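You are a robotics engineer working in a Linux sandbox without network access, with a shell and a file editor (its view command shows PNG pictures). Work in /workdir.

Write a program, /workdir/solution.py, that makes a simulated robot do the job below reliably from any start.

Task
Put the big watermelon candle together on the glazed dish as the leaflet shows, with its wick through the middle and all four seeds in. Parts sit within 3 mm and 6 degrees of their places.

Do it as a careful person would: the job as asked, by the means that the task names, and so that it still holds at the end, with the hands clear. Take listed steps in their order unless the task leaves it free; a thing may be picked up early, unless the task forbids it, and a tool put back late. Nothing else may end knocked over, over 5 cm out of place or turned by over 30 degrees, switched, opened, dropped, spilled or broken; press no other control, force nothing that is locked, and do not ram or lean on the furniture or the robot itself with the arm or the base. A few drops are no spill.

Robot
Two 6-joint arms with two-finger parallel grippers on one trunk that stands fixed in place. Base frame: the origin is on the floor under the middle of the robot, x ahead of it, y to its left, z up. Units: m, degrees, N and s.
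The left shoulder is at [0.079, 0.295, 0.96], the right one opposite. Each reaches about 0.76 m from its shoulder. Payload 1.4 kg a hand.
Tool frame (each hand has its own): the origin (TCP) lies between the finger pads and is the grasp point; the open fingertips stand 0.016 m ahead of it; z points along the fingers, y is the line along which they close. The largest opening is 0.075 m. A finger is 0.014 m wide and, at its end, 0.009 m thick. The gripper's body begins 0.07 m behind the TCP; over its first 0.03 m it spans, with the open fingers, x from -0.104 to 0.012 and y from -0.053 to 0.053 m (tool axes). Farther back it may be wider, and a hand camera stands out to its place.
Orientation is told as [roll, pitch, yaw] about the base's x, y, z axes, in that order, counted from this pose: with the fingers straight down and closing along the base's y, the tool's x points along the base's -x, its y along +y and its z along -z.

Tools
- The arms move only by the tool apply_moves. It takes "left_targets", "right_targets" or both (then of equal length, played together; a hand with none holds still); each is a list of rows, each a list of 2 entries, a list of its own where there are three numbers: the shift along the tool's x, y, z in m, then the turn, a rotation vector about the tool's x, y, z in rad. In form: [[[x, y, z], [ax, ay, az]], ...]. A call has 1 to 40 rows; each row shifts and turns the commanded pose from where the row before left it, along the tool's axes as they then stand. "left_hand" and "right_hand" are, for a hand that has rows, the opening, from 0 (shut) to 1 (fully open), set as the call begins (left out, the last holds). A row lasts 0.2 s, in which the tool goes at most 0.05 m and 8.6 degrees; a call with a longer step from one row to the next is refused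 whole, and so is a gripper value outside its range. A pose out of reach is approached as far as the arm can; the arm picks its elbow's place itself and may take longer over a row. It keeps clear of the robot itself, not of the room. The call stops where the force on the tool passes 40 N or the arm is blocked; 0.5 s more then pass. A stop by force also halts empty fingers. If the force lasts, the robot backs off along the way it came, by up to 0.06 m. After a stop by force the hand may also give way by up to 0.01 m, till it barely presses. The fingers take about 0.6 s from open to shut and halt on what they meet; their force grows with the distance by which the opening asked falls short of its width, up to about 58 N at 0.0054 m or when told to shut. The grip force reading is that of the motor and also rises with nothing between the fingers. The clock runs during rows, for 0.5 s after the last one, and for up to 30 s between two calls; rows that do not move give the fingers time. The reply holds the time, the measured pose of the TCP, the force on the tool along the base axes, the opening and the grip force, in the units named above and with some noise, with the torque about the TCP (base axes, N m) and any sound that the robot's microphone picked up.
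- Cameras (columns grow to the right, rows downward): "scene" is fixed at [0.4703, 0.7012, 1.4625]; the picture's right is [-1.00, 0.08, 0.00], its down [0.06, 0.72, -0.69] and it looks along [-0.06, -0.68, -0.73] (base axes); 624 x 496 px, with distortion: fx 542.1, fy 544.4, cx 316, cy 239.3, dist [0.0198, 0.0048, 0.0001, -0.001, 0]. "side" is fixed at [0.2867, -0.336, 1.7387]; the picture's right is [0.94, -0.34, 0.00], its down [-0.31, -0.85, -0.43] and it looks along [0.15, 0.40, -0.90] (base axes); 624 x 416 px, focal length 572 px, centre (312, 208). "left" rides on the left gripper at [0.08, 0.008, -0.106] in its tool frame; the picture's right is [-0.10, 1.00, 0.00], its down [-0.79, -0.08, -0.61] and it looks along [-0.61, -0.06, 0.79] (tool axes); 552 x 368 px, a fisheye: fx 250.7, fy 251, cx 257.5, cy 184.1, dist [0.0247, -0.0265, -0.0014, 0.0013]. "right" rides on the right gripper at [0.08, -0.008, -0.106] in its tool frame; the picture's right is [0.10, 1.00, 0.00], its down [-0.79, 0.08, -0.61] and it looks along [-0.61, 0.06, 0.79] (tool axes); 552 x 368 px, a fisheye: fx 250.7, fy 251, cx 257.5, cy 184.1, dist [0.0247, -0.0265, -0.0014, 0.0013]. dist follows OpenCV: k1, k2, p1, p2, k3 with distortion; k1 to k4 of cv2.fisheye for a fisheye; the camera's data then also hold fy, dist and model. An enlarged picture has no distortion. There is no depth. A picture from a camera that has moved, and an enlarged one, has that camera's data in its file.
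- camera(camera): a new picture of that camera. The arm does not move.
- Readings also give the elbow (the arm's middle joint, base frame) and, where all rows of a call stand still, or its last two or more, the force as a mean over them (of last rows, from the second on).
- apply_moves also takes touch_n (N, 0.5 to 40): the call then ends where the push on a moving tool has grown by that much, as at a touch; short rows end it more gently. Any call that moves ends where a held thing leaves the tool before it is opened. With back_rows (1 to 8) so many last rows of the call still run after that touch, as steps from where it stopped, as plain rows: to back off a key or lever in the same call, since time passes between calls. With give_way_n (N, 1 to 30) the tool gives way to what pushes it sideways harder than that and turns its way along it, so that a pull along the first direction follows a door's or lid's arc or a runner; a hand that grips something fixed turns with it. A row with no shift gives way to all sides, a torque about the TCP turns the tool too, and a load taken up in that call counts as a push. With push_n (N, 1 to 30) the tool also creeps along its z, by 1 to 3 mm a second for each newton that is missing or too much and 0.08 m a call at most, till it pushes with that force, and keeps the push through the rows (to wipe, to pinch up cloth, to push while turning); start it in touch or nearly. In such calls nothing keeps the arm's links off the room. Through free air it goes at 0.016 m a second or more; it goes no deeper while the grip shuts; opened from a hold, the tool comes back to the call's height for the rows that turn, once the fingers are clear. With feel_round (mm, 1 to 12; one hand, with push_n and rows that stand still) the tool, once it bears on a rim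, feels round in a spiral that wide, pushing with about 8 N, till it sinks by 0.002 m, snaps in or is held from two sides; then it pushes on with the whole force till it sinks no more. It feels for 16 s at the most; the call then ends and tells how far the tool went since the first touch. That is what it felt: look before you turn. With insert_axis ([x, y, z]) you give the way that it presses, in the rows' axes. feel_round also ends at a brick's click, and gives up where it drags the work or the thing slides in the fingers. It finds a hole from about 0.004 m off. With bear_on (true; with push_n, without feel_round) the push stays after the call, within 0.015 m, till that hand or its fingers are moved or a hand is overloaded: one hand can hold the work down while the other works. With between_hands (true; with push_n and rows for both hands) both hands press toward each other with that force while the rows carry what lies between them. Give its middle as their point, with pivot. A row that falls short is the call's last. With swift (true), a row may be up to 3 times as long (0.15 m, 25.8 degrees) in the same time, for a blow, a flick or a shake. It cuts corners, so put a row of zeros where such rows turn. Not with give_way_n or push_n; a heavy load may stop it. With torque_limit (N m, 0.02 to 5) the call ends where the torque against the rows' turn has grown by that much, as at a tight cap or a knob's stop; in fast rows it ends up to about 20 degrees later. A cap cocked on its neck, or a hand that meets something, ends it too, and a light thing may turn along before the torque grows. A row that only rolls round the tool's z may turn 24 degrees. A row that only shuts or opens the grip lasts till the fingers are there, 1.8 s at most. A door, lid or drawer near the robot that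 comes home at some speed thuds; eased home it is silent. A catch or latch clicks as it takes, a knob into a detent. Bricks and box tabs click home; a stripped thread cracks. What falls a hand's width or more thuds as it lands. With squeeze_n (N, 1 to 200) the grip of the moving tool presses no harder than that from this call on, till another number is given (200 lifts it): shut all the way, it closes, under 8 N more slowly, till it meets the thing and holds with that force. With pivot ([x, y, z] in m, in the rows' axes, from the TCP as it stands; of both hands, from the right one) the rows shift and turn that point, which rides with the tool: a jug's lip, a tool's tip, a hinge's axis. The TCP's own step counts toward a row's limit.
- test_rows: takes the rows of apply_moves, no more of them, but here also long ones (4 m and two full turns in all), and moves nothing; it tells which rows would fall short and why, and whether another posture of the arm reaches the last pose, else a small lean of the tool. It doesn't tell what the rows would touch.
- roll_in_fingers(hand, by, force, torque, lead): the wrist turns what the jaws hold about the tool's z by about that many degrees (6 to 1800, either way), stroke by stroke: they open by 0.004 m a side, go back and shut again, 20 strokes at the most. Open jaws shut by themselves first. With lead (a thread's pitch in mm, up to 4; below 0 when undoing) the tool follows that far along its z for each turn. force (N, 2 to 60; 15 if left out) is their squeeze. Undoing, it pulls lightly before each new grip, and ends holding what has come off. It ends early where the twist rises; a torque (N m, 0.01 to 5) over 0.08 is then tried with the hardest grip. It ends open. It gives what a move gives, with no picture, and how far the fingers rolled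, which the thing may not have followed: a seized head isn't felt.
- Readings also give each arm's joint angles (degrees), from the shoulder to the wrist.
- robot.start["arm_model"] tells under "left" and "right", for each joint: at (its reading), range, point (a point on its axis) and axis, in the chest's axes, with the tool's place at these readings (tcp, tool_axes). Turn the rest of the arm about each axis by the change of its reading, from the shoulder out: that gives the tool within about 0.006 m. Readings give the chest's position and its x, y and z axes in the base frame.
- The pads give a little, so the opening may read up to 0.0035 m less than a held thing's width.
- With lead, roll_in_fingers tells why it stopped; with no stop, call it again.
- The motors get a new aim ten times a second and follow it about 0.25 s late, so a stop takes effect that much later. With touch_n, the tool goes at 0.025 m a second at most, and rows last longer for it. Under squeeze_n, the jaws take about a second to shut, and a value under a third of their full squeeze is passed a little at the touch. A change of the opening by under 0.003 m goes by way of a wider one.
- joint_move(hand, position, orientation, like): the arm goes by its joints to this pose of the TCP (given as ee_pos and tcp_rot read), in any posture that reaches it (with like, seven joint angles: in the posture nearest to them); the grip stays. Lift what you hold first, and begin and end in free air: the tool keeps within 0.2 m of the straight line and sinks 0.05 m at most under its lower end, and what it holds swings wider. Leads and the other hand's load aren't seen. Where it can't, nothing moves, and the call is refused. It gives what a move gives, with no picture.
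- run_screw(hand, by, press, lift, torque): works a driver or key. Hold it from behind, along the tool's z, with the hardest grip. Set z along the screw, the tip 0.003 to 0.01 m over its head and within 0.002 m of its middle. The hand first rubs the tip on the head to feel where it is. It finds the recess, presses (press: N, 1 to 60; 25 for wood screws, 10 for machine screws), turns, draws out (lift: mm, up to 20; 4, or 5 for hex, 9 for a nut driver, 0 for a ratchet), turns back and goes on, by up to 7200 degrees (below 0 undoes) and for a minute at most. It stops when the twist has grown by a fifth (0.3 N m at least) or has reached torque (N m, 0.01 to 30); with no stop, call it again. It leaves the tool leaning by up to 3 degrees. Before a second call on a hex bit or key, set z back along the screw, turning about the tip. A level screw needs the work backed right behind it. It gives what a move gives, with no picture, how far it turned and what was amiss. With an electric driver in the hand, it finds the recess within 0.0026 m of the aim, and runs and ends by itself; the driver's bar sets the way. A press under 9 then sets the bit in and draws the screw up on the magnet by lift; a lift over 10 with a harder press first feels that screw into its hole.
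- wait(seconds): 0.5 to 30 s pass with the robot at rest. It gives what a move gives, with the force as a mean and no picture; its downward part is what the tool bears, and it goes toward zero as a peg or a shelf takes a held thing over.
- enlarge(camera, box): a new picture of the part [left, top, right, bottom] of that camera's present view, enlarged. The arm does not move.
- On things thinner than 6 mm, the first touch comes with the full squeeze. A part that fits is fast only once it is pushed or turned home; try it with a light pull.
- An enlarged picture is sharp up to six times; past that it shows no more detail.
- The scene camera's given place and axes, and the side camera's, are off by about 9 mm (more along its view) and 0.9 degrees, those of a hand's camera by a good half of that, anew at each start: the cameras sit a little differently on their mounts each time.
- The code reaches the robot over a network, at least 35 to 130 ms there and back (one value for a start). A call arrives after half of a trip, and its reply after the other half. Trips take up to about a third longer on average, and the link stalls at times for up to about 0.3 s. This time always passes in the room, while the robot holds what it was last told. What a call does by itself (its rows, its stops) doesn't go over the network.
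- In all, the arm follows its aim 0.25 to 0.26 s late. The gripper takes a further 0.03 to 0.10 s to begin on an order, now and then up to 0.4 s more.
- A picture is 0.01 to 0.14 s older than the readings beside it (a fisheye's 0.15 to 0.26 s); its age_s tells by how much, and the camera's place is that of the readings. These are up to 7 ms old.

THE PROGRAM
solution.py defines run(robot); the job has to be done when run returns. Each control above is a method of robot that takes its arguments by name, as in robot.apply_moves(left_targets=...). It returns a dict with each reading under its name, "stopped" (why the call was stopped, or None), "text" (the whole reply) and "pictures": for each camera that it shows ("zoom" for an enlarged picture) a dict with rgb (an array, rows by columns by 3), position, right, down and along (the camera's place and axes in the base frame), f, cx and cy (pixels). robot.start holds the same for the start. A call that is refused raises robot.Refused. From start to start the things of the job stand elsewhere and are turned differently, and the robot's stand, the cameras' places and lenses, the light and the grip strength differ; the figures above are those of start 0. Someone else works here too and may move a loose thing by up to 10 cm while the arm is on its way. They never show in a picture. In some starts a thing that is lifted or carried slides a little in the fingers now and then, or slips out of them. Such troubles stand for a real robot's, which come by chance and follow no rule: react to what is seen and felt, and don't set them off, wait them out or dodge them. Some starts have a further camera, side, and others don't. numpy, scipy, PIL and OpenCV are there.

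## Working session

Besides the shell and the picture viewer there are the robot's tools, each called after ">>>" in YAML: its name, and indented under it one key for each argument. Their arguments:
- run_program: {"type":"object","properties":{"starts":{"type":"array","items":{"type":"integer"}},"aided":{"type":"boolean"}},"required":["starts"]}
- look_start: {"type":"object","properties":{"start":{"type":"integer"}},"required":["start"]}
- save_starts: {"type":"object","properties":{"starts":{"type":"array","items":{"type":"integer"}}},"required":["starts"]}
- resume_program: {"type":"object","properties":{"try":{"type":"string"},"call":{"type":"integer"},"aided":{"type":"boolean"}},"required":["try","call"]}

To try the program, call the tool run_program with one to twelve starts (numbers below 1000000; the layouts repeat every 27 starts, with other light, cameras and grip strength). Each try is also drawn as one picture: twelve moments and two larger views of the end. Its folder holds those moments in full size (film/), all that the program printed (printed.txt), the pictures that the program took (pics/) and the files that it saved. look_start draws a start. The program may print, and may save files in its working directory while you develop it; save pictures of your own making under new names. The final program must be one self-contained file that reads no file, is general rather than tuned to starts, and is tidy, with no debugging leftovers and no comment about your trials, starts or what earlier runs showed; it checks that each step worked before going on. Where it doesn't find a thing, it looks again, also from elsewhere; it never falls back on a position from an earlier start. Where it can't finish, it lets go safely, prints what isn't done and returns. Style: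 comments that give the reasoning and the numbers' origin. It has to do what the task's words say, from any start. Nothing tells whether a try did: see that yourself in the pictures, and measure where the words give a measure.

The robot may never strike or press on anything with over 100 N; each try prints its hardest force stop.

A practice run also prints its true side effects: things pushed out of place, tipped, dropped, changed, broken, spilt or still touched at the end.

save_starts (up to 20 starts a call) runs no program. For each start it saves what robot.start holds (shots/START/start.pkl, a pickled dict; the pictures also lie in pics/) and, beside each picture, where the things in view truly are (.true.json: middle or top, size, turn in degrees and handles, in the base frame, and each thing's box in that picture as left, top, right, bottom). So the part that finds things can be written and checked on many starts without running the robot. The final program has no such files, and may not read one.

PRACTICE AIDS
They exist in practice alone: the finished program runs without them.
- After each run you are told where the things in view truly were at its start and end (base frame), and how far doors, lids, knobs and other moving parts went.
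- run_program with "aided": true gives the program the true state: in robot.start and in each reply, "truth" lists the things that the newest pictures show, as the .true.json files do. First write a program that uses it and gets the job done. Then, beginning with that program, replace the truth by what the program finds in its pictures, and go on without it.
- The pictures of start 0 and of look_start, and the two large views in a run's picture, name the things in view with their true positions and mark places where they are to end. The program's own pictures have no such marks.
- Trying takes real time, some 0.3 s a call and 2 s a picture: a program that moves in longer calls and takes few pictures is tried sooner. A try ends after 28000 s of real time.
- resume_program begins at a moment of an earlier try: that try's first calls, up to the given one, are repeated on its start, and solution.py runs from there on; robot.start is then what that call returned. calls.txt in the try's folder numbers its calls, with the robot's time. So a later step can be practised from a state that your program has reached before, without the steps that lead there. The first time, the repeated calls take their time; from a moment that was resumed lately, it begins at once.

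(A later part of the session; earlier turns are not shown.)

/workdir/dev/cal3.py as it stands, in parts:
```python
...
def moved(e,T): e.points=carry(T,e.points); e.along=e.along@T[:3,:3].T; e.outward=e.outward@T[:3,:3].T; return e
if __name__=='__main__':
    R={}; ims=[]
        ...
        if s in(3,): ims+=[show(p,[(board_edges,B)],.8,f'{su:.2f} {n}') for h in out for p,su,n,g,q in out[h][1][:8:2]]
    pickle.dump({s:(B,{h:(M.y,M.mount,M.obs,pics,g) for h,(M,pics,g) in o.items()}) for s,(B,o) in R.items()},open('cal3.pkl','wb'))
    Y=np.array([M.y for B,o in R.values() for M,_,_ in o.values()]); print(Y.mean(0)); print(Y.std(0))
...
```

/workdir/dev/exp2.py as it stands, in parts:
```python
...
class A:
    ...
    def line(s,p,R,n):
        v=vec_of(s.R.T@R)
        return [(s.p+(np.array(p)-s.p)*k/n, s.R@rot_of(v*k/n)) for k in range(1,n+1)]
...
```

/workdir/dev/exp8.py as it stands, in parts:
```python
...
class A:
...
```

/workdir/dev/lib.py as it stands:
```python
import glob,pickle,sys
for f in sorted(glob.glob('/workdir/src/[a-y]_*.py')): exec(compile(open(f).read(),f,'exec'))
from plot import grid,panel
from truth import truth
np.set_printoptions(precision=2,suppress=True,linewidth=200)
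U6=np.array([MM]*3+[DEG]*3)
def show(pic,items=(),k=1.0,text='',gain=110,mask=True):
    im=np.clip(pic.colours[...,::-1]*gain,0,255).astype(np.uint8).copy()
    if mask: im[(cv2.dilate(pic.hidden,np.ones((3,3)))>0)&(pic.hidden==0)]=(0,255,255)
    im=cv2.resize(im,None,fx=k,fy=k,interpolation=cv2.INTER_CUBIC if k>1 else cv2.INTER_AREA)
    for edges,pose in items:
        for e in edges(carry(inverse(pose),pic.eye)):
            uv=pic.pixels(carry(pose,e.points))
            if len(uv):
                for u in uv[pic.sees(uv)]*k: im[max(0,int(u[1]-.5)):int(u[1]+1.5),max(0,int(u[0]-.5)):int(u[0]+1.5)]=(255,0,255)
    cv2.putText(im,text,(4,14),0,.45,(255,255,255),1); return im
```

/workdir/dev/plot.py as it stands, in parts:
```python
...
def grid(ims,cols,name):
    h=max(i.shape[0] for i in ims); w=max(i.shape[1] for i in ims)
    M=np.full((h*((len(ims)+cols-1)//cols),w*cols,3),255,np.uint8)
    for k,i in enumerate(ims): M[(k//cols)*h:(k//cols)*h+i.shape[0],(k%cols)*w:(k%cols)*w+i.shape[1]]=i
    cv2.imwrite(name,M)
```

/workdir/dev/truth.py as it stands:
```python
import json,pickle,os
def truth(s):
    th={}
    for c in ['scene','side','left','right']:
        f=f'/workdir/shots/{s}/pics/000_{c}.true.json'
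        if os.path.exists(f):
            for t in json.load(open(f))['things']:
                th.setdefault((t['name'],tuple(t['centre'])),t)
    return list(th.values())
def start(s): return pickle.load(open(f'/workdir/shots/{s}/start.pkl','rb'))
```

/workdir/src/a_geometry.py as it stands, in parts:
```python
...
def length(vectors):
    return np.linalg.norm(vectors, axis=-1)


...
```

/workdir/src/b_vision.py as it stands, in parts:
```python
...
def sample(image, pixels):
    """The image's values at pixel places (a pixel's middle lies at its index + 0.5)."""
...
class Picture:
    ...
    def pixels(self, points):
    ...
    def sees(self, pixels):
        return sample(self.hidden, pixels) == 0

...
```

View /tmp/m.png

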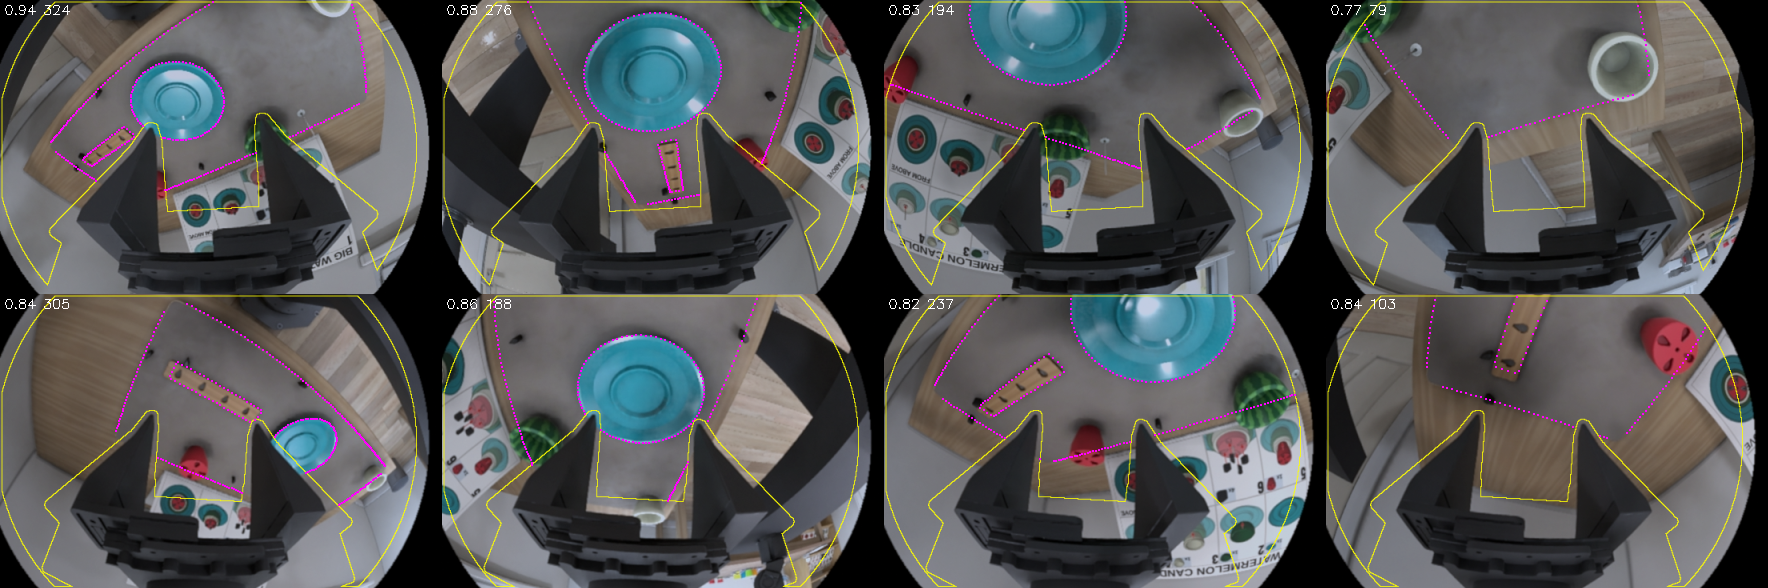

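```bash
cd /workdir/dev; cat > mos.py <<'E'
from lib import *
R=pickle.load(open('cal3.pkl','rb'))
def mosaic(s,z,xr,yr,res):
    B,o=R[s]; X,Y=np.meshgrid(np.arange(xr[1],xr[0],-res),np.arange(yr[1],yr[0],-res),indexing='ij'); P=np.stack([X+B[0,3],Y+B[1,3],np.full_like(X,z)],-1); A=[]
    for h in o:
        for p,su,n,g,q in o[h][3]:
            if su<.7: continue
            uv=p.pixels(P); c=sample(p.colours,uv); d=P-p.eye; ok=p.sees(uv)&(length(d)<.5); c[~ok]=np.nan; A.append(c)
    import warnings; warnings.simplefilter('ignore')
    im=np.clip(np.nan_to_num(np.nanmedian(A,0))[...,::-1]*130,0,255).astype(np.uint8).copy()
    st=.05 if res>.0005 else .01
    for x in np.arange(np.ceil(xr[0]/st),xr[1]/st)*st: v=int((xr[1]-x)/res); cv2.line(im,(0,v),(8,v),(0,255,255)); cv2.putText(im,f'{x*1e3:.0f}',(10,v+4),0,.35,(0,255,255))
    for y in np.arange(np.ceil(yr[0]/st),yr[1]/st)*st: u=int((yr[1]-y)/res); cv2.line(im,(u,0),(u,8),(0,255,255)); cv2.putText(im,f'{y*1e3:.0f}',(u-12,20),0,.3,(0,255,255))
    return im
if __name__=='__main__':
    grid([mosaic(3,.73,(-.22,.45),(-.75,.5),.0014),mosaic(22,.73,(-.22,.45),(-.75,.5),.0014),mosaic(22,.744,(-.1,.0),(-.33,-.09),.00027),mosaic(11,.73,(-.22,.45),(-.75,.5),.0014)],2,'/tmp/m.png')
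E
python3 mos.py
```

```text
(no output)
```

View /tmp/m.png

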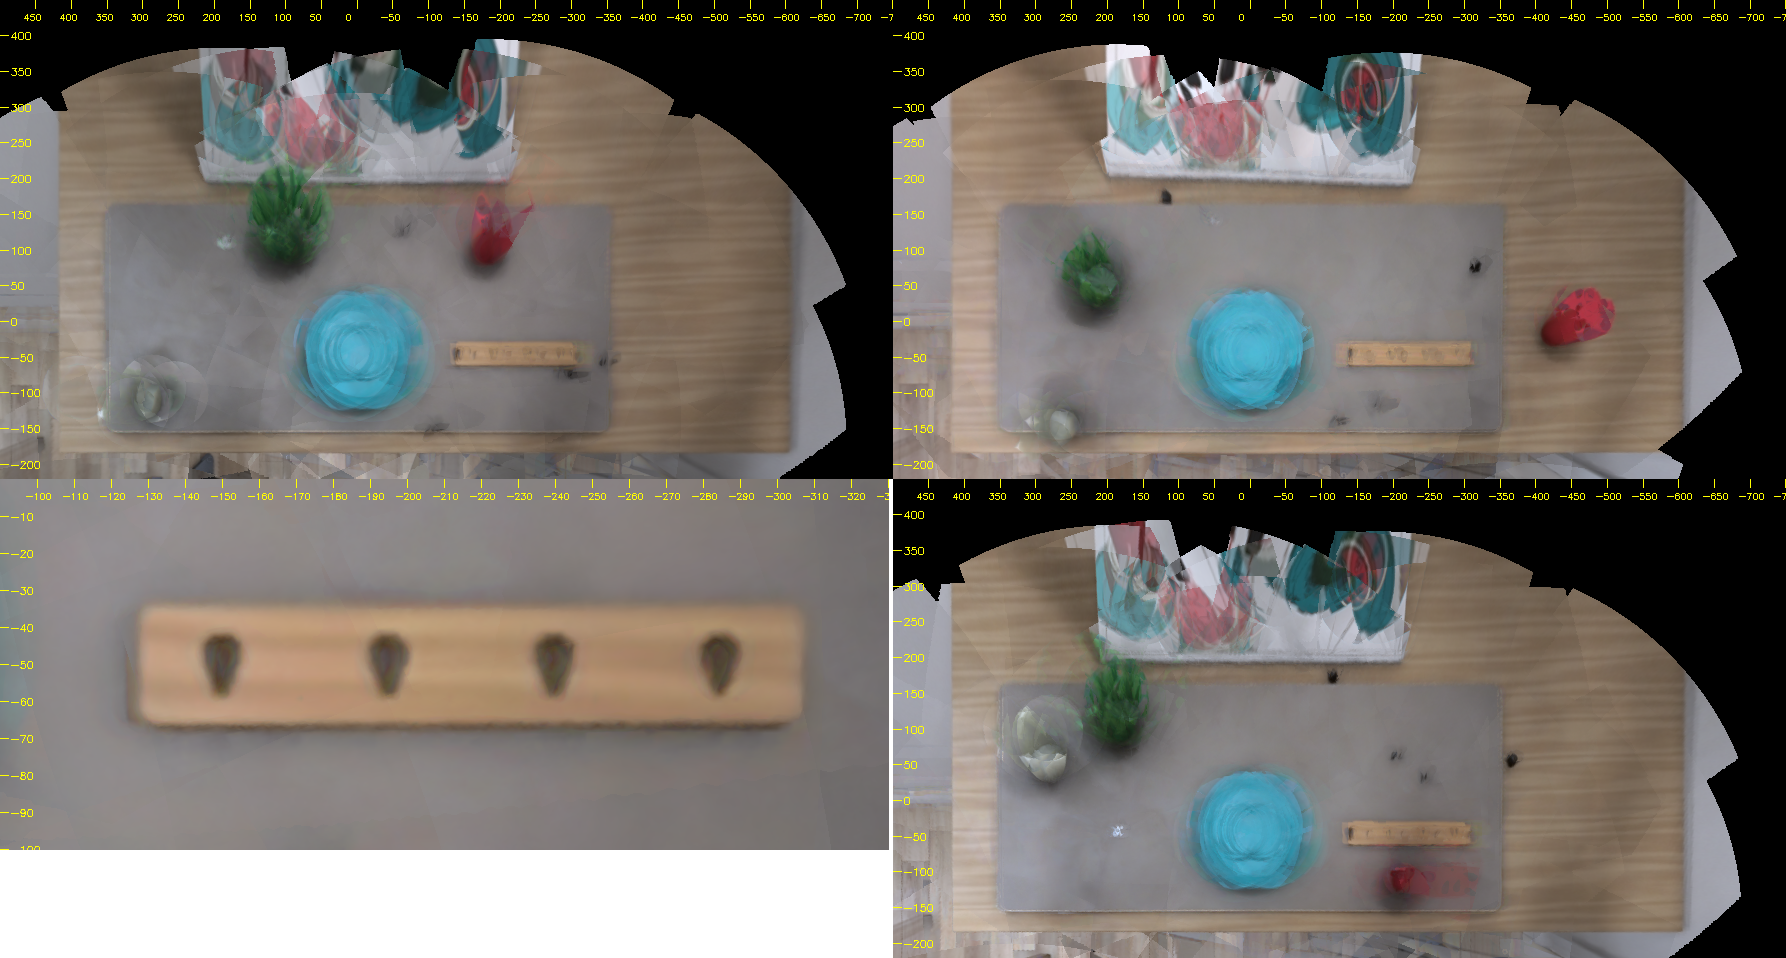

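```bash
cd /workdir && ls -la . src dev && cat src/a_geometry.py
```

```text
.:
total 44
drwxr-xr-x  8 agent agent 4096 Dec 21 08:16 .
drwxr-xr-x 22 root  root  4096 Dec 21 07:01 ..
drwxr-xr-x  2 agent agent 4096 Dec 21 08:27 dev
drwxr-xr-x  2 agent agent 4096 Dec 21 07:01 pics
drwxr-xr-x 27 agent agent 4096 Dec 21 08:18 runs
drwxr-xr-x 29 agent agent 4096 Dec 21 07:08 shots
-rw-r--r--  1 agent agent 9184 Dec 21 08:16 solution.py
drwxr-xr-x  2 agent agent 4096 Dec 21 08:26 src
drwxr-xr-x  3 agent agent 4096 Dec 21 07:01 start0

dev:
total 418168
drwxr-xr-x 2 agent agent      4096 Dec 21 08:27 .
drwxr-xr-x 8 agent agent      4096 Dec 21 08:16 ..
-rw-r--r-- 1 agent agent       602 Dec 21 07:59 an6.py
-rw-r--r-- 1 agent agent       899 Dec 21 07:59 an6b.py
-rw-r--r-- 1 agent agent      1325 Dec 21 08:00 an6c.py
-rw-r--r-- 1 agent agent      1016 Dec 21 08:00 an6d.py
-rw-r--r-- 1 agent agent       880 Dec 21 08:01 an6e.py
-rw-r--r-- 1 agent agent       412 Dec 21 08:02 an7.py
-rw-r--r-- 1 agent agent      2477 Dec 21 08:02 base.py
-rw-r--r-- 1 agent agent     73489 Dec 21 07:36 cal1.pkl
-rw-r--r-- 1 agent agent      2351 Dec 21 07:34 cal1.py
-rw-r--r-- 1 agent agent      2643 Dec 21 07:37 cal2.py
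-rw-r--r-- 1 agent agent 427977309 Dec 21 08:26 cal3.pkl
-rw-r--r-- 1 agent agent      4080 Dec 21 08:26 cal3.py
-rw-r--r-- 1 agent agent      2081 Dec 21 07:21 cam.py
-rw-r--r-- 1 agent agent      1759 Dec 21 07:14 exp1.py
-rw-r--r-- 1 agent agent      1866 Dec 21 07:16 exp2.py
-rw-r--r-- 1 agent agent      1625 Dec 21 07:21 exp3.py
-rw-r--r-- 1 agent agent      1898 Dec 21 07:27 exp4.py
-rw-r--r-- 1 agent agent       774 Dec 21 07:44 exp5.py
-rw-r--r-- 1 agent agent      1152 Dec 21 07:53 exp6.py
-rw-r--r-- 1 agent agent       925 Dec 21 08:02 exp7.py
-rw-r--r-- 1 agent agent      3744 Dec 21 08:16 exp8.py
-rw-r--r-- 1 agent agent      3228 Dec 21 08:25 fing.pkl
-rw-r--r-- 1 agent agent      3599 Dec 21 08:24 fing.py
-rw-r--r-- 1 agent agent      1346 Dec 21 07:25 geo1.py
-rw-r--r-- 1 agent agent      3693 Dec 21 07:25 geo2.py
-rw-r--r-- 1 agent agent      3631 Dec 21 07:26 geo3.py
-rw-r--r-- 1 agent agent      4019 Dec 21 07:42 geo4.py
-rw-r--r-- 1 agent agent       523 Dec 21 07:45 geo5.py
-rw-r--r-- 1 agent agent      2321 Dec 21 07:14 kin.py
-rw-r--r-- 1 agent agent      1143 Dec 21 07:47 lay.py
-rw-r--r-- 1 agent agent       918 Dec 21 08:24 lib.py
-rw-r--r-- 1 agent agent       533 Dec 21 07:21 mont.py
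-rw-r--r-- 1 agent agent      1205 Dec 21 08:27 mos.py
-rw-r--r-- 1 agent agent      1522 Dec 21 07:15 plot.py
-rw-r--r-- 1 agent agent       398 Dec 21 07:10 truth.py

src:
total 36
drwxr-xr-x 2 agent agent  4096 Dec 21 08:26 .
drwxr-xr-x 8 agent agent  4096 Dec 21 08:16 ..
-rw-r--r-- 1 agent agent  5440 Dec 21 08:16 a_geometry.py
-rw-r--r-- 1 agent agent 12354 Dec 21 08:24 b_vision.py
-rw-r--r-- 1 agent agent  2908 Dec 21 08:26 c_shapes.py
import itertools
import math

import cv2
import numpy as np
from scipy.spatial.transform import Rotation

MM = 0.001
DEG = math.pi / 180
UP = np.array([0.0, 0.0, 1.0])


class Trouble(Exception):
    """A step did not work; the text tells what was seen or felt."""


# ---------------------------------------------------------------------------------------------
# Poses (4 x 4 matrices)
# ---------------------------------------------------------------------------------------------

def shift(x=0.0, y=0.0, z=0.0):
    pose = np.eye(4)
    pose[:3, 3] = x, y, z
    return pose


def spin(axis, angle):
    """A turn about the axis "x", "y" or "z"."""
    i, j = {"x": (1, 2), "y": (2, 0), "z": (0, 1)}[axis]
    pose = np.eye(4)
    pose[i, i] = pose[j, j] = math.cos(angle)
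    pose[j, i], pose[i, j] = math.sin(angle), -math.sin(angle)
    return pose


def offset(step):
    """The pose for six numbers: a shift and a rotation vector."""
    pose = shift(*step[:3])
    pose[:3, :3] = cv2.Rodrigues(np.array(step[3:6], float))[0]
    return pose


def inverse(pose):
    back = np.eye(4)
    back[:3, :3] = pose[:3, :3].T
    back[:3, 3] = -pose[:3, 3] @ pose[:3, :3]
    return back


def carry(pose, points):
    return np.asarray(points, float) @ pose[:3, :3].T + pose[:3, 3]


def nudged(pose, step):
    """The pose shifted, and turned about its own origin, along the outer axes."""
    moved = offset(step)
    moved[:3, :3] = moved[:3, :3] @ pose[:3, :3]
    moved[:3, 3] += pose[:3, 3]
    return moved


def gap(pose, goal):
    """The step with which nudged() takes the pose to the goal."""
    turn = Rotation.from_matrix(goal[:3, :3] @ pose[:3, :3].T).as_rotvec()
    return np.concatenate([goal[:3, 3] - pose[:3, 3], turn])


def raised(pose, height):
    return shift(z=height) @ pose


def tilt_of(pose):
    return math.acos(min(1.0, max(-1.0, pose[2, 2])))


def bearing(vector):
    return math.atan2(vector[1], vector[0])


def wrapped(angle, period=2 * math.pi):
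    return (angle + period / 2) % period - period / 2


def length(vectors):
    return np.linalg.norm(vectors, axis=-1)


def unit(vectors):
    return vectors / (length(vectors)[..., None] + 1e-12)


def circle(radius, height, count=72):
    angle = np.linspace(0, 2 * math.pi, count, endpoint=False)
    return np.stack([radius * np.cos(angle), radius * np.sin(angle), np.full(count, height)], 1)


def box(xs, ys, zs):
    return np.array(list(itertools.product(xs, ys, zs)), float)


# ---------------------------------------------------------------------------------------------
# The arm's links, as robot.start["arm_model"] and the readings give them
# ---------------------------------------------------------------------------------------------

SIDE = {"left": 1.0, "right": -1.0}
SHOULDER_OUT, UPPER_ARM, FOREARM, WRIST = 0.02, 0.264, 0.25224, 0.074
ELBOW_KINK = 13.76 * DEG                        # the elbow's reading when the arm is straight
TCP_FROM_WRIST = np.array([0.044, 0.0, 0.1663])  # in the tool's axes
FINGERS_DOWN = np.diag([-1.0, 1.0, -1.0, 1.0])
# Joints: azimuth, shoulder, elbow, wrist pitch, wrist roll, spin.
JOINT_LOW = np.array([-100, -88, 14, -88, -88, -118]) * DEG
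JOINT_HIGH = np.array([100, 118, 175, 88, 88, 118]) * DEG
MAX_OPENING = 0.075


def arm_root(hand):
    return np.array([0.06, 0.3 * SIDE[hand], 0.96])


def tool_turn(heading, pitch):
    """The fingers close along a level line and point toward the heading by the pitch."""
    return spin("z", heading) @ spin("y", -pitch) @ FINGERS_DOWN


def tool_at(hand, q):
    """The tool's pose for the joint angles q."""
    forearm, wrist = q[1] + q[2] - ELBOW_KINK, q[1] + q[2] + q[3]
    out = (SHOULDER_OUT + UPPER_ARM * math.sin(q[1]) + FOREARM * math.sin(forearm)
           + WRIST * math.sin(wrist))
    up = UPPER_ARM * math.cos(q[1]) + FOREARM * math.cos(forearm) + WRIST * math.cos(wrist)
    pose = (spin("z", q[0]) @ spin("y", wrist - math.pi) @ spin("x", q[4]) @ spin("z", q[5])
            @ FINGERS_DOWN)
    pose[:3, 3] = (arm_root(hand) + [out * math.cos(q[0]), out * math.sin(q[0]), up]
                   + pose[:3, :3] @ TCP_FROM_WRIST)
    return pose


def joints_for(hand, pose):
    """The joint angles (elbow up) for a pose of the tool, or None beyond the arm's length."""
    centre = pose[:3, 3] - pose[:3, :3] @ TCP_FROM_WRIST - arm_root(hand)
    azimuth = bearing(centre)
    turn = spin("z", -azimuth) @ pose @ FINGERS_DOWN
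    wrist = math.atan2(turn[0, 2], turn[2, 2]) + math.pi
    out = math.hypot(centre[0], centre[1]) - SHOULDER_OUT - WRIST * math.sin(wrist)
    up = centre[2] - WRIST * math.cos(wrist)
    cosine = (out ** 2 + up ** 2 - UPPER_ARM ** 2 - FOREARM ** 2) / (2 * UPPER_ARM * FOREARM)
    if abs(cosine) > 1:
        return None
    bend = math.acos(cosine)
    shoulder = math.atan2(out, up) - math.atan2(FOREARM * math.sin(bend),
                                                UPPER_ARM + FOREARM * cosine)
    elbow = bend + ELBOW_KINK
    return np.array([azimuth, shoulder, elbow, wrist - shoulder - elbow,
                     -math.asin(min(1.0, max(-1.0, turn[1, 2]))),
                     math.atan2(turn[1, 0], turn[1, 1])])


def jacobian(pose_of, values, step=1e-5):
    """How pose_of(values) shifts and turns with each of the values."""
    pose = pose_of(values)
    return np.stack([gap(pose, pose_of(values + step * row)) for row in np.eye(len(values))],
                    1) / step
```

```bash
cd /workdir && cat src/b_vision.py src/c_shapes.py
```

```text
# ---------------------------------------------------------------------------------------------
# Pictures
# ---------------------------------------------------------------------------------------------

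def ramp(value, low, high):
    return np.clip((value - low) / (high - low), 0.0, 1.0)


def tone(colours, name):
    """How much colours look like a material, from 0 to 1.

    The colours are relative to the grey board's, which takes out the camera's cast and the
    light's strength. Hues are judged by ratios, so that shade does not change them. Each ramp
    lies between the material's value and that of the things it is seen against.
    """
    r, g, b = (colours[..., i] + 0.1 for i in range(3))  # the 0.1 calms the grain in dark pixels
    if name == "red":
        return ramp(r / g, 1.35, 1.9)
    if name == "green":
        return ramp(g / np.maximum(r, b), 1.08, 1.35)
    if name == "teal":
        return ramp(np.minimum(g, b) / r, 1.08, 1.5)
    if name == "wood":
        return ramp(r / b, 1.05, 1.55)
    if name == "grey":
        return 1 - ramp(r / b, 1.0, 1.55)
    if name == "pale":
        return ramp(np.minimum(np.minimum(r, g), b), 0.6, 2.1)
    return 1 - ramp(np.maximum(np.maximum(r, g), b), 0.3, 1.2)  # dark


def camera_pose(data):
    """Where a picture's camera is read to be."""
    u, _, vt = np.linalg.svd(np.column_stack([data["right"], data["down"], data["along"]]))
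    pose = shift(*data["position"])
    pose[:3, :3] = u @ vt
    return pose


def sample(image, pixels):
    """The image's values at pixel places (a pixel's middle lies at its index + 0.5)."""
    flat = np.clip(pixels.reshape(-1, 2), -9, 9999).astype(np.float32) - 0.5
    rows = np.resize(flat, (len(flat) // 1024 + 1, 1024, 2))  # remap takes no very long rows
    values = cv2.remap(image, rows, None, cv2.INTER_LINEAR, borderMode=cv2.BORDER_REPLICATE)
    return values.reshape(-1, *image.shape[2:])[:len(flat)].reshape(pixels.shape[:-1]
                                                                     + image.shape[2:])


class Picture:
    """A hand camera's picture, fisheye or enlarged, with the camera's pose."""

    def __init__(self, data, pose, grey):
        self.colours = (data["rgb"] / grey).astype(np.float32)
        self.pose = pose
        self.focal = np.array([data["f"], data.get("fy", data["f"])], float)
        self.centre = np.array([data["cx"], data["cy"]], float)
        self.lens = np.array(data["dist"], float) if data.get("model") == "fisheye" else None
        self.size = np.array(self.colours.shape[1::-1])
        self.hidden = np.ones(self.colours.shape[:2], np.uint8)  # 1 where there is nothing to see
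        self.hidden[2:-2, 2:-2] = 0
        if self.lens is not None:
            # The fisheye's picture ends in a black ring, some 63 degrees from its axis.
            v, u = np.indices(self.hidden.shape)
            self.hidden[np.hypot(u - self.centre[0], v - self.centre[1]) > 1.05 * data["f"]] = 1

    @property
    def eye(self):
        return self.pose[:3, 3]

    def _bent(self, angle):
        return angle * (1 + angle ** 2 * np.polyval(self.lens[::-1], angle ** 2))

    def pixels(self, points):
        local = (np.asarray(points, float) - self.eye) @ self.pose[:3, :3]
        if self.lens is None:
            scale = 1 / np.maximum(local[..., 2], 1e-4)
        else:
            off_axis = length(local[..., :2]) + 1e-12
            angle = np.minimum(np.arctan2(off_axis, local[..., 2]), 1.5)
            scale = self._bent(angle) / off_axis
        return local[..., :2] * scale[..., None] * self.focal + self.centre

    def rays(self, pixels):
        flat = (np.asarray(pixels, float) - self.centre) / self.focal
        depth = np.ones(flat.shape[:-1])
        if self.lens is not None:
            angle = bent = length(flat) + 1e-12
            for _ in range(8):
                angle = angle * bent / self._bent(angle)
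            depth = bent / np.tan(angle)
        return unit(np.concatenate([flat, depth[..., None]], -1)) @ self.pose[:3, :3].T

    def on_level(self, pixels, height):
        rays = self.rays(pixels)
        return self.eye + rays * ((height - self.eye[2]) / np.minimum(rays[..., 2], -0.02))[..., None]

    def scale_at(self, point):
        """Pixels per metre."""
        return self.focal[0] / length(point - self.eye)

    def sees(self, pixels):
        return sample(self.hidden, pixels) == 0

    def silhouette(self, points, margin=0):
        """A mask of the points' convex hull, grown by the margin in pixels."""
        mask = np.zeros_like(self.hidden)
        corners = np.clip(self.pixels(points) - 0.5, -3000, 3000) * 8
        hull = cv2.convexHull(corners.astype(np.int32))
        cv2.fillConvexPoly(mask, hull, 1, cv2.LINE_8, 3)
        if margin >= 1:
            cv2.polylines(mask, [hull], True, 1, int(2 * margin), cv2.LINE_8, 3)
        return mask

    def without(self, solids, margin=1.0 * MM):
        """The same picture with convex solids blanked out, each with a margin around it."""
        rest = Picture.__new__(Picture)
        rest.__dict__.update(self.__dict__, hidden=self.hidden.copy())
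        for points in solids:
            if ((points - self.eye) @ self.pose[:3, 2]).min() > 0.01 or self.lens is not None:
                rest.hidden |= self.silhouette(points, 1 + margin * self.scale_at(points.mean(0)))
        return rest


# ---------------------------------------------------------------------------------------------
# Fitting a model's edges to pictures
# ---------------------------------------------------------------------------------------------

class Edge:
    """Points along a model's edge; the material lies on the side away from 'outward'."""

    def __init__(self, corners, inside, material, spacing, closed=True):
        corners = np.asarray(corners, float)
        if closed:
            corners = np.vstack([corners, corners[:1]])
        sides = np.diff(corners, axis=0)
        ends = np.cumsum(length(sides))
        places = np.arange(spacing / 2, ends[-1], spacing)
        side = np.searchsorted(ends, places)
        self.along = unit(sides)[side]
        self.points = corners[side + 1] - self.along * (ends[side] - places)[:, None]
        self.outward = unit(self.points - inside)
        self.material = material

    def only(self, keep):
        self.points, self.along, self.outward = (a[keep] for a in (self.points, self.along,
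                                                                   self.outward))
        return self

    def around_hollow(self):
        self.outward = -self.outward
        return self


def outline(points, eye, material, spacing):
    """The edge of a convex solid as seen from the eye."""
    middle = points.mean(0)
    ahead = unit(middle - eye)
    across = np.linalg.svd(ahead[None])[2][1:]
    flat = (points - eye) @ across.T / ((points - eye) @ ahead)[:, None]
    hull = cv2.convexHull(flat.astype(np.float32), returnPoints=False)[:, 0]
    return Edge(points[hull], middle, material, spacing)


def find_edges(picture, pose, edge, reach):
    """Searches across a model's edge, within reach pixels, for the step out of its material.

    Gives the model's points in view, their normals in the picture, the pixels found and whether
    a step was there at all.
    """
    pixels = picture.pixels(carry(pose, edge.points))
    along, outward = (picture.pixels(carry(pose, edge.points + 1e-4 * way)) - pixels
                      for way in (edge.along, edge.outward))
    normals = unit(along)[:, ::-1] * [1, -1]
    normals *= np.sign(np.sum(normals * outward, 1))[:, None]
    stride = max(0.5, reach / 12)
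    steps = np.arange(-math.ceil(reach / stride) - 2, math.ceil(reach / stride) + 3) * stride
    # Three parallel lines, averaged, take out most of the grain.
    lines = (pixels[:, None, None] + steps[:, None] * normals[:, None, None]
             + np.array([-1.2, 0, 1.2])[:, None, None] * unit(along)[:, None, None])
    free = picture.sees(lines[:, 1])
    keep = free[:, len(steps) // 2]
    if not keep.any():
        return edge.points[keep], normals[keep], pixels[keep], keep[keep]
    profile = sample(picture.colours, lines[keep]).mean(1)
    free = free[keep]
    # The drop of the material's tone tells which step is meant. The plain change of colour,
    # which blur does not shift to either side, tells where exactly it lies.
    match = tone(profile, edge.material)
    drop = (match[:, :-4] - match[:, 4:]) * (free[:, :-4] & free[:, 4:])
    change = length(profile[:, 3:-1] - profile[:, 1:-3]) + length(profile[:, 4:] - profile[:, :-4])
    middle = steps[2:-2]
    score = np.sqrt(np.maximum(drop, 0) * change) * (1 - 0.4 * (middle / reach) ** 2)
    rows = np.arange(len(score))
    best = np.clip(score.argmax(1), 2, len(middle) - 3)
    found = drop[rows, best] > 0.04
    best += np.stack([change[rows, best + k] for k in (-1, 0, 1)]).argmax(0) - 1
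    before, at, after = (change[rows, best + k] for k in (-1, 0, 1))
    fine = np.clip((after - before) / np.maximum(4 * at - 2 * before - 2 * after, 1e-6), -1, 1)
    places = pixels[keep] + (middle[best] + fine * stride)[:, None] * normals[keep]
    return edge.points[keep], normals[keep], places, found


class Fit:
    """Moves a model from a guessed pose till its edges lie on those in the pictures.

    edges(eye) gives the model's edges as seen from a point of its own frame. The spread (six
    standard deviations or a covariance, as for nudged) says how far the guess may be off, and
    the reach how far to search at first, in metres.
    """

    EDGE_ERROR = 0.35  # pixels: what is left of an edge's place after a good fit
    INDEPENDENT = 40   # neighbouring points err alike: a picture counts as so many at the most

    def __init__(self, pictures, edges, guess, spread, reach):
        spread = np.asarray(spread, float)
        prior = np.diag(spread ** -2.0) if spread.ndim == 1 else np.linalg.inv(spread)
        self.pose, self.information = guess, np.zeros((6, 6))
        self.support, self.seen = 0.0, 0
        middle = carry(guess, edges(carry(inverse(guess), pictures[0].eye))[0].points.mean(0))
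        reach = max(2.5, reach * pictures[0].scale_at(middle))
        rounds = math.ceil(math.log(reach / 2.5) / math.log(1.5)) + 1
        for pixels in list(np.geomspace(reach, 2.5, rounds)) + [2.5]:
            matches = []
            for picture in pictures:
                eye = carry(inverse(self.pose), picture.eye)
                found = [find_edges(picture, self.pose, edge, pixels) for edge in edges(eye)
                         if len(edge.points)]
                if found:
                    matches.append((picture, *(np.concatenate(a) for a in zip(*found))))
            self.seen = sum(len(match[1]) for match in matches)
            if self.seen < 6:
                self.support = 0.0
                return
            for softness in (0.6, 0.3, 0.2):
                self._step(matches, guess, prior, max(0.6, softness * pixels))
        self.covariance = np.linalg.inv(self.information + prior)

    def _step(self, matches, guess, prior, softness):
        """One Gauss-Newton step; points farther off than the softness count less and less."""
        self.information, pull, agreeing = np.zeros((6, 6)), np.zeros(6), 0
        for picture, points, normals, places, found in matches:
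            points = carry(self.pose, points)
            pixels = picture.pixels(points)
            misses = np.sum((places - pixels) * normals, 1)
            slopes = np.stack([np.sum((picture.pixels(points + 1e-5 * axis) - pixels) * normals, 1)
                               for axis in np.eye(3)], 1) / 1e-5
            slopes = np.hstack([slopes, np.cross(points - self.pose[:3, 3], slopes)])
            weights = found / (1 + (misses / softness) ** 2)
            weights *= (min(1.0, self.INDEPENDENT / max(1, len(points)))
                        / (self.EDGE_ERROR * softness / 0.6) ** 2)
            self.information += slopes.T @ (slopes * weights[:, None])
            pull += slopes.T @ (misses * weights)
            agreeing += np.sum(found & (np.abs(misses) < 2 * softness))
        self.support = agreeing / self.seen
        step = np.linalg.solve(self.information + prior, pull + prior @ gap(self.pose, guess))
        self.pose = nudged(self.pose, step)


# ---------------------------------------------------------------------------------------------
# Shapes. Sizes were measured on enlarged pictures; tables are in millimetres.
# ---------------------------------------------------------------------------------------------

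TABLE_TOP, BOARD_TOP = 0.730, 0.739
# The following are counted from the middle of the board, which lies square to the robot.
BOARD_HALF = np.array([0.155, 0.350])
DISH_ON_BOARD = np.array([-0.050, 0.0])
RACK_ON_BOARD, RACK_HALF, RACK_HEIGHT = np.array([-0.050, -0.210]), np.array([0.015, 0.085]), 0.005

# One finger's outline as the hand's camera sees it (tool axes, y from the pad outward): down its
# back to the tip, across the tip, and up the front edge of the pad.
FINGER_LINE = np.array([[5.9, 19.9, -40.1], [6.0, 8.2, -12.5], [5.8, 7.6, -9.9], [5.7, 3.0, 15.8],
                        [6.2, 1.9, 16.0], [5.3, 0, 16.1], [-6.2, 0, 15.9], [-29.7, 0, -15.2]]) * MM
# Cuts through a finger from the tip up: z, its front and back x, and its thickness.
FINGER_CUTS = np.array([[16.2, -6.2, 6.2, 3.0], [-10, -36, 6.2, 7.8], [-70, -100, 8, 35]]) * MM
GRIPPER_BODY = box((-0.104, 0.014), (-0.056, 0.056), (-0.100, -0.066))


def finger_edges(eye):
    """The edges of the fully open fingers."""
    edges = []
    for side in (1, -1):
        line = (FINGER_LINE + [0, MAX_OPENING / 2, 0]) * [1, side, 1]
        inside = np.array([0.006, side * MAX_OPENING / 2, -0.02])
        edges.append(Edge(line[:6], inside - [0, side * 2 * MM, 0], "dark", 0.7 * MM, False))
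        edges.append(Edge(line[5:], inside + [0, side * 10 * MM, 0], "dark", 1.5 * MM, False))
    return edges


def gripper_solids(opening):
    """Convex pieces of the gripper that stand in the camera's view."""
    cuts = [box((front, back), (opening / 2, opening / 2 + thick), (z,))
            for z, front, back, thick in FINGER_CUTS]
    return [GRIPPER_BODY] + [np.vstack(cuts[i:i + 2]) * [1, side, 1]
                             for i in (0, 1) for side in (1, -1)]


def lathe(profile):
    return np.vstack([circle(radius * MM, height * MM) for height, radius in profile])


DISH_SOLID = lathe([(19.5, 78), (21, 75), (1, 60)])


def board_edges(eye):
    """The landmarks for the calibration: the board's rim, the rack and the dish on it."""
    edges = []
    half = BOARD_HALF - 0.5 * MM  # the top edge is eased
    for axis, side in itertools.product((0, 1), (1, -1)):
        ends = np.zeros((2, 3))
        ends[:, axis] = side * half[axis]
        ends[:, 1 - axis] = np.array([1, -1]) * (half[1 - axis] - 0.02)  # short of the corners
        edges.append(Edge(ends, np.zeros(3), "grey", 7 * MM, False))
    rack = box(*zip(RACK_ON_BOARD - RACK_HALF, RACK_ON_BOARD + RACK_HALF), (0, RACK_HEIGHT))
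    edges.append(outline(rack, eye, "wood", 8 * MM))
    edges.append(outline(DISH_SOLID + [*DISH_ON_BOARD, 0], eye, "teal", 5 * MM))
    return edges
```

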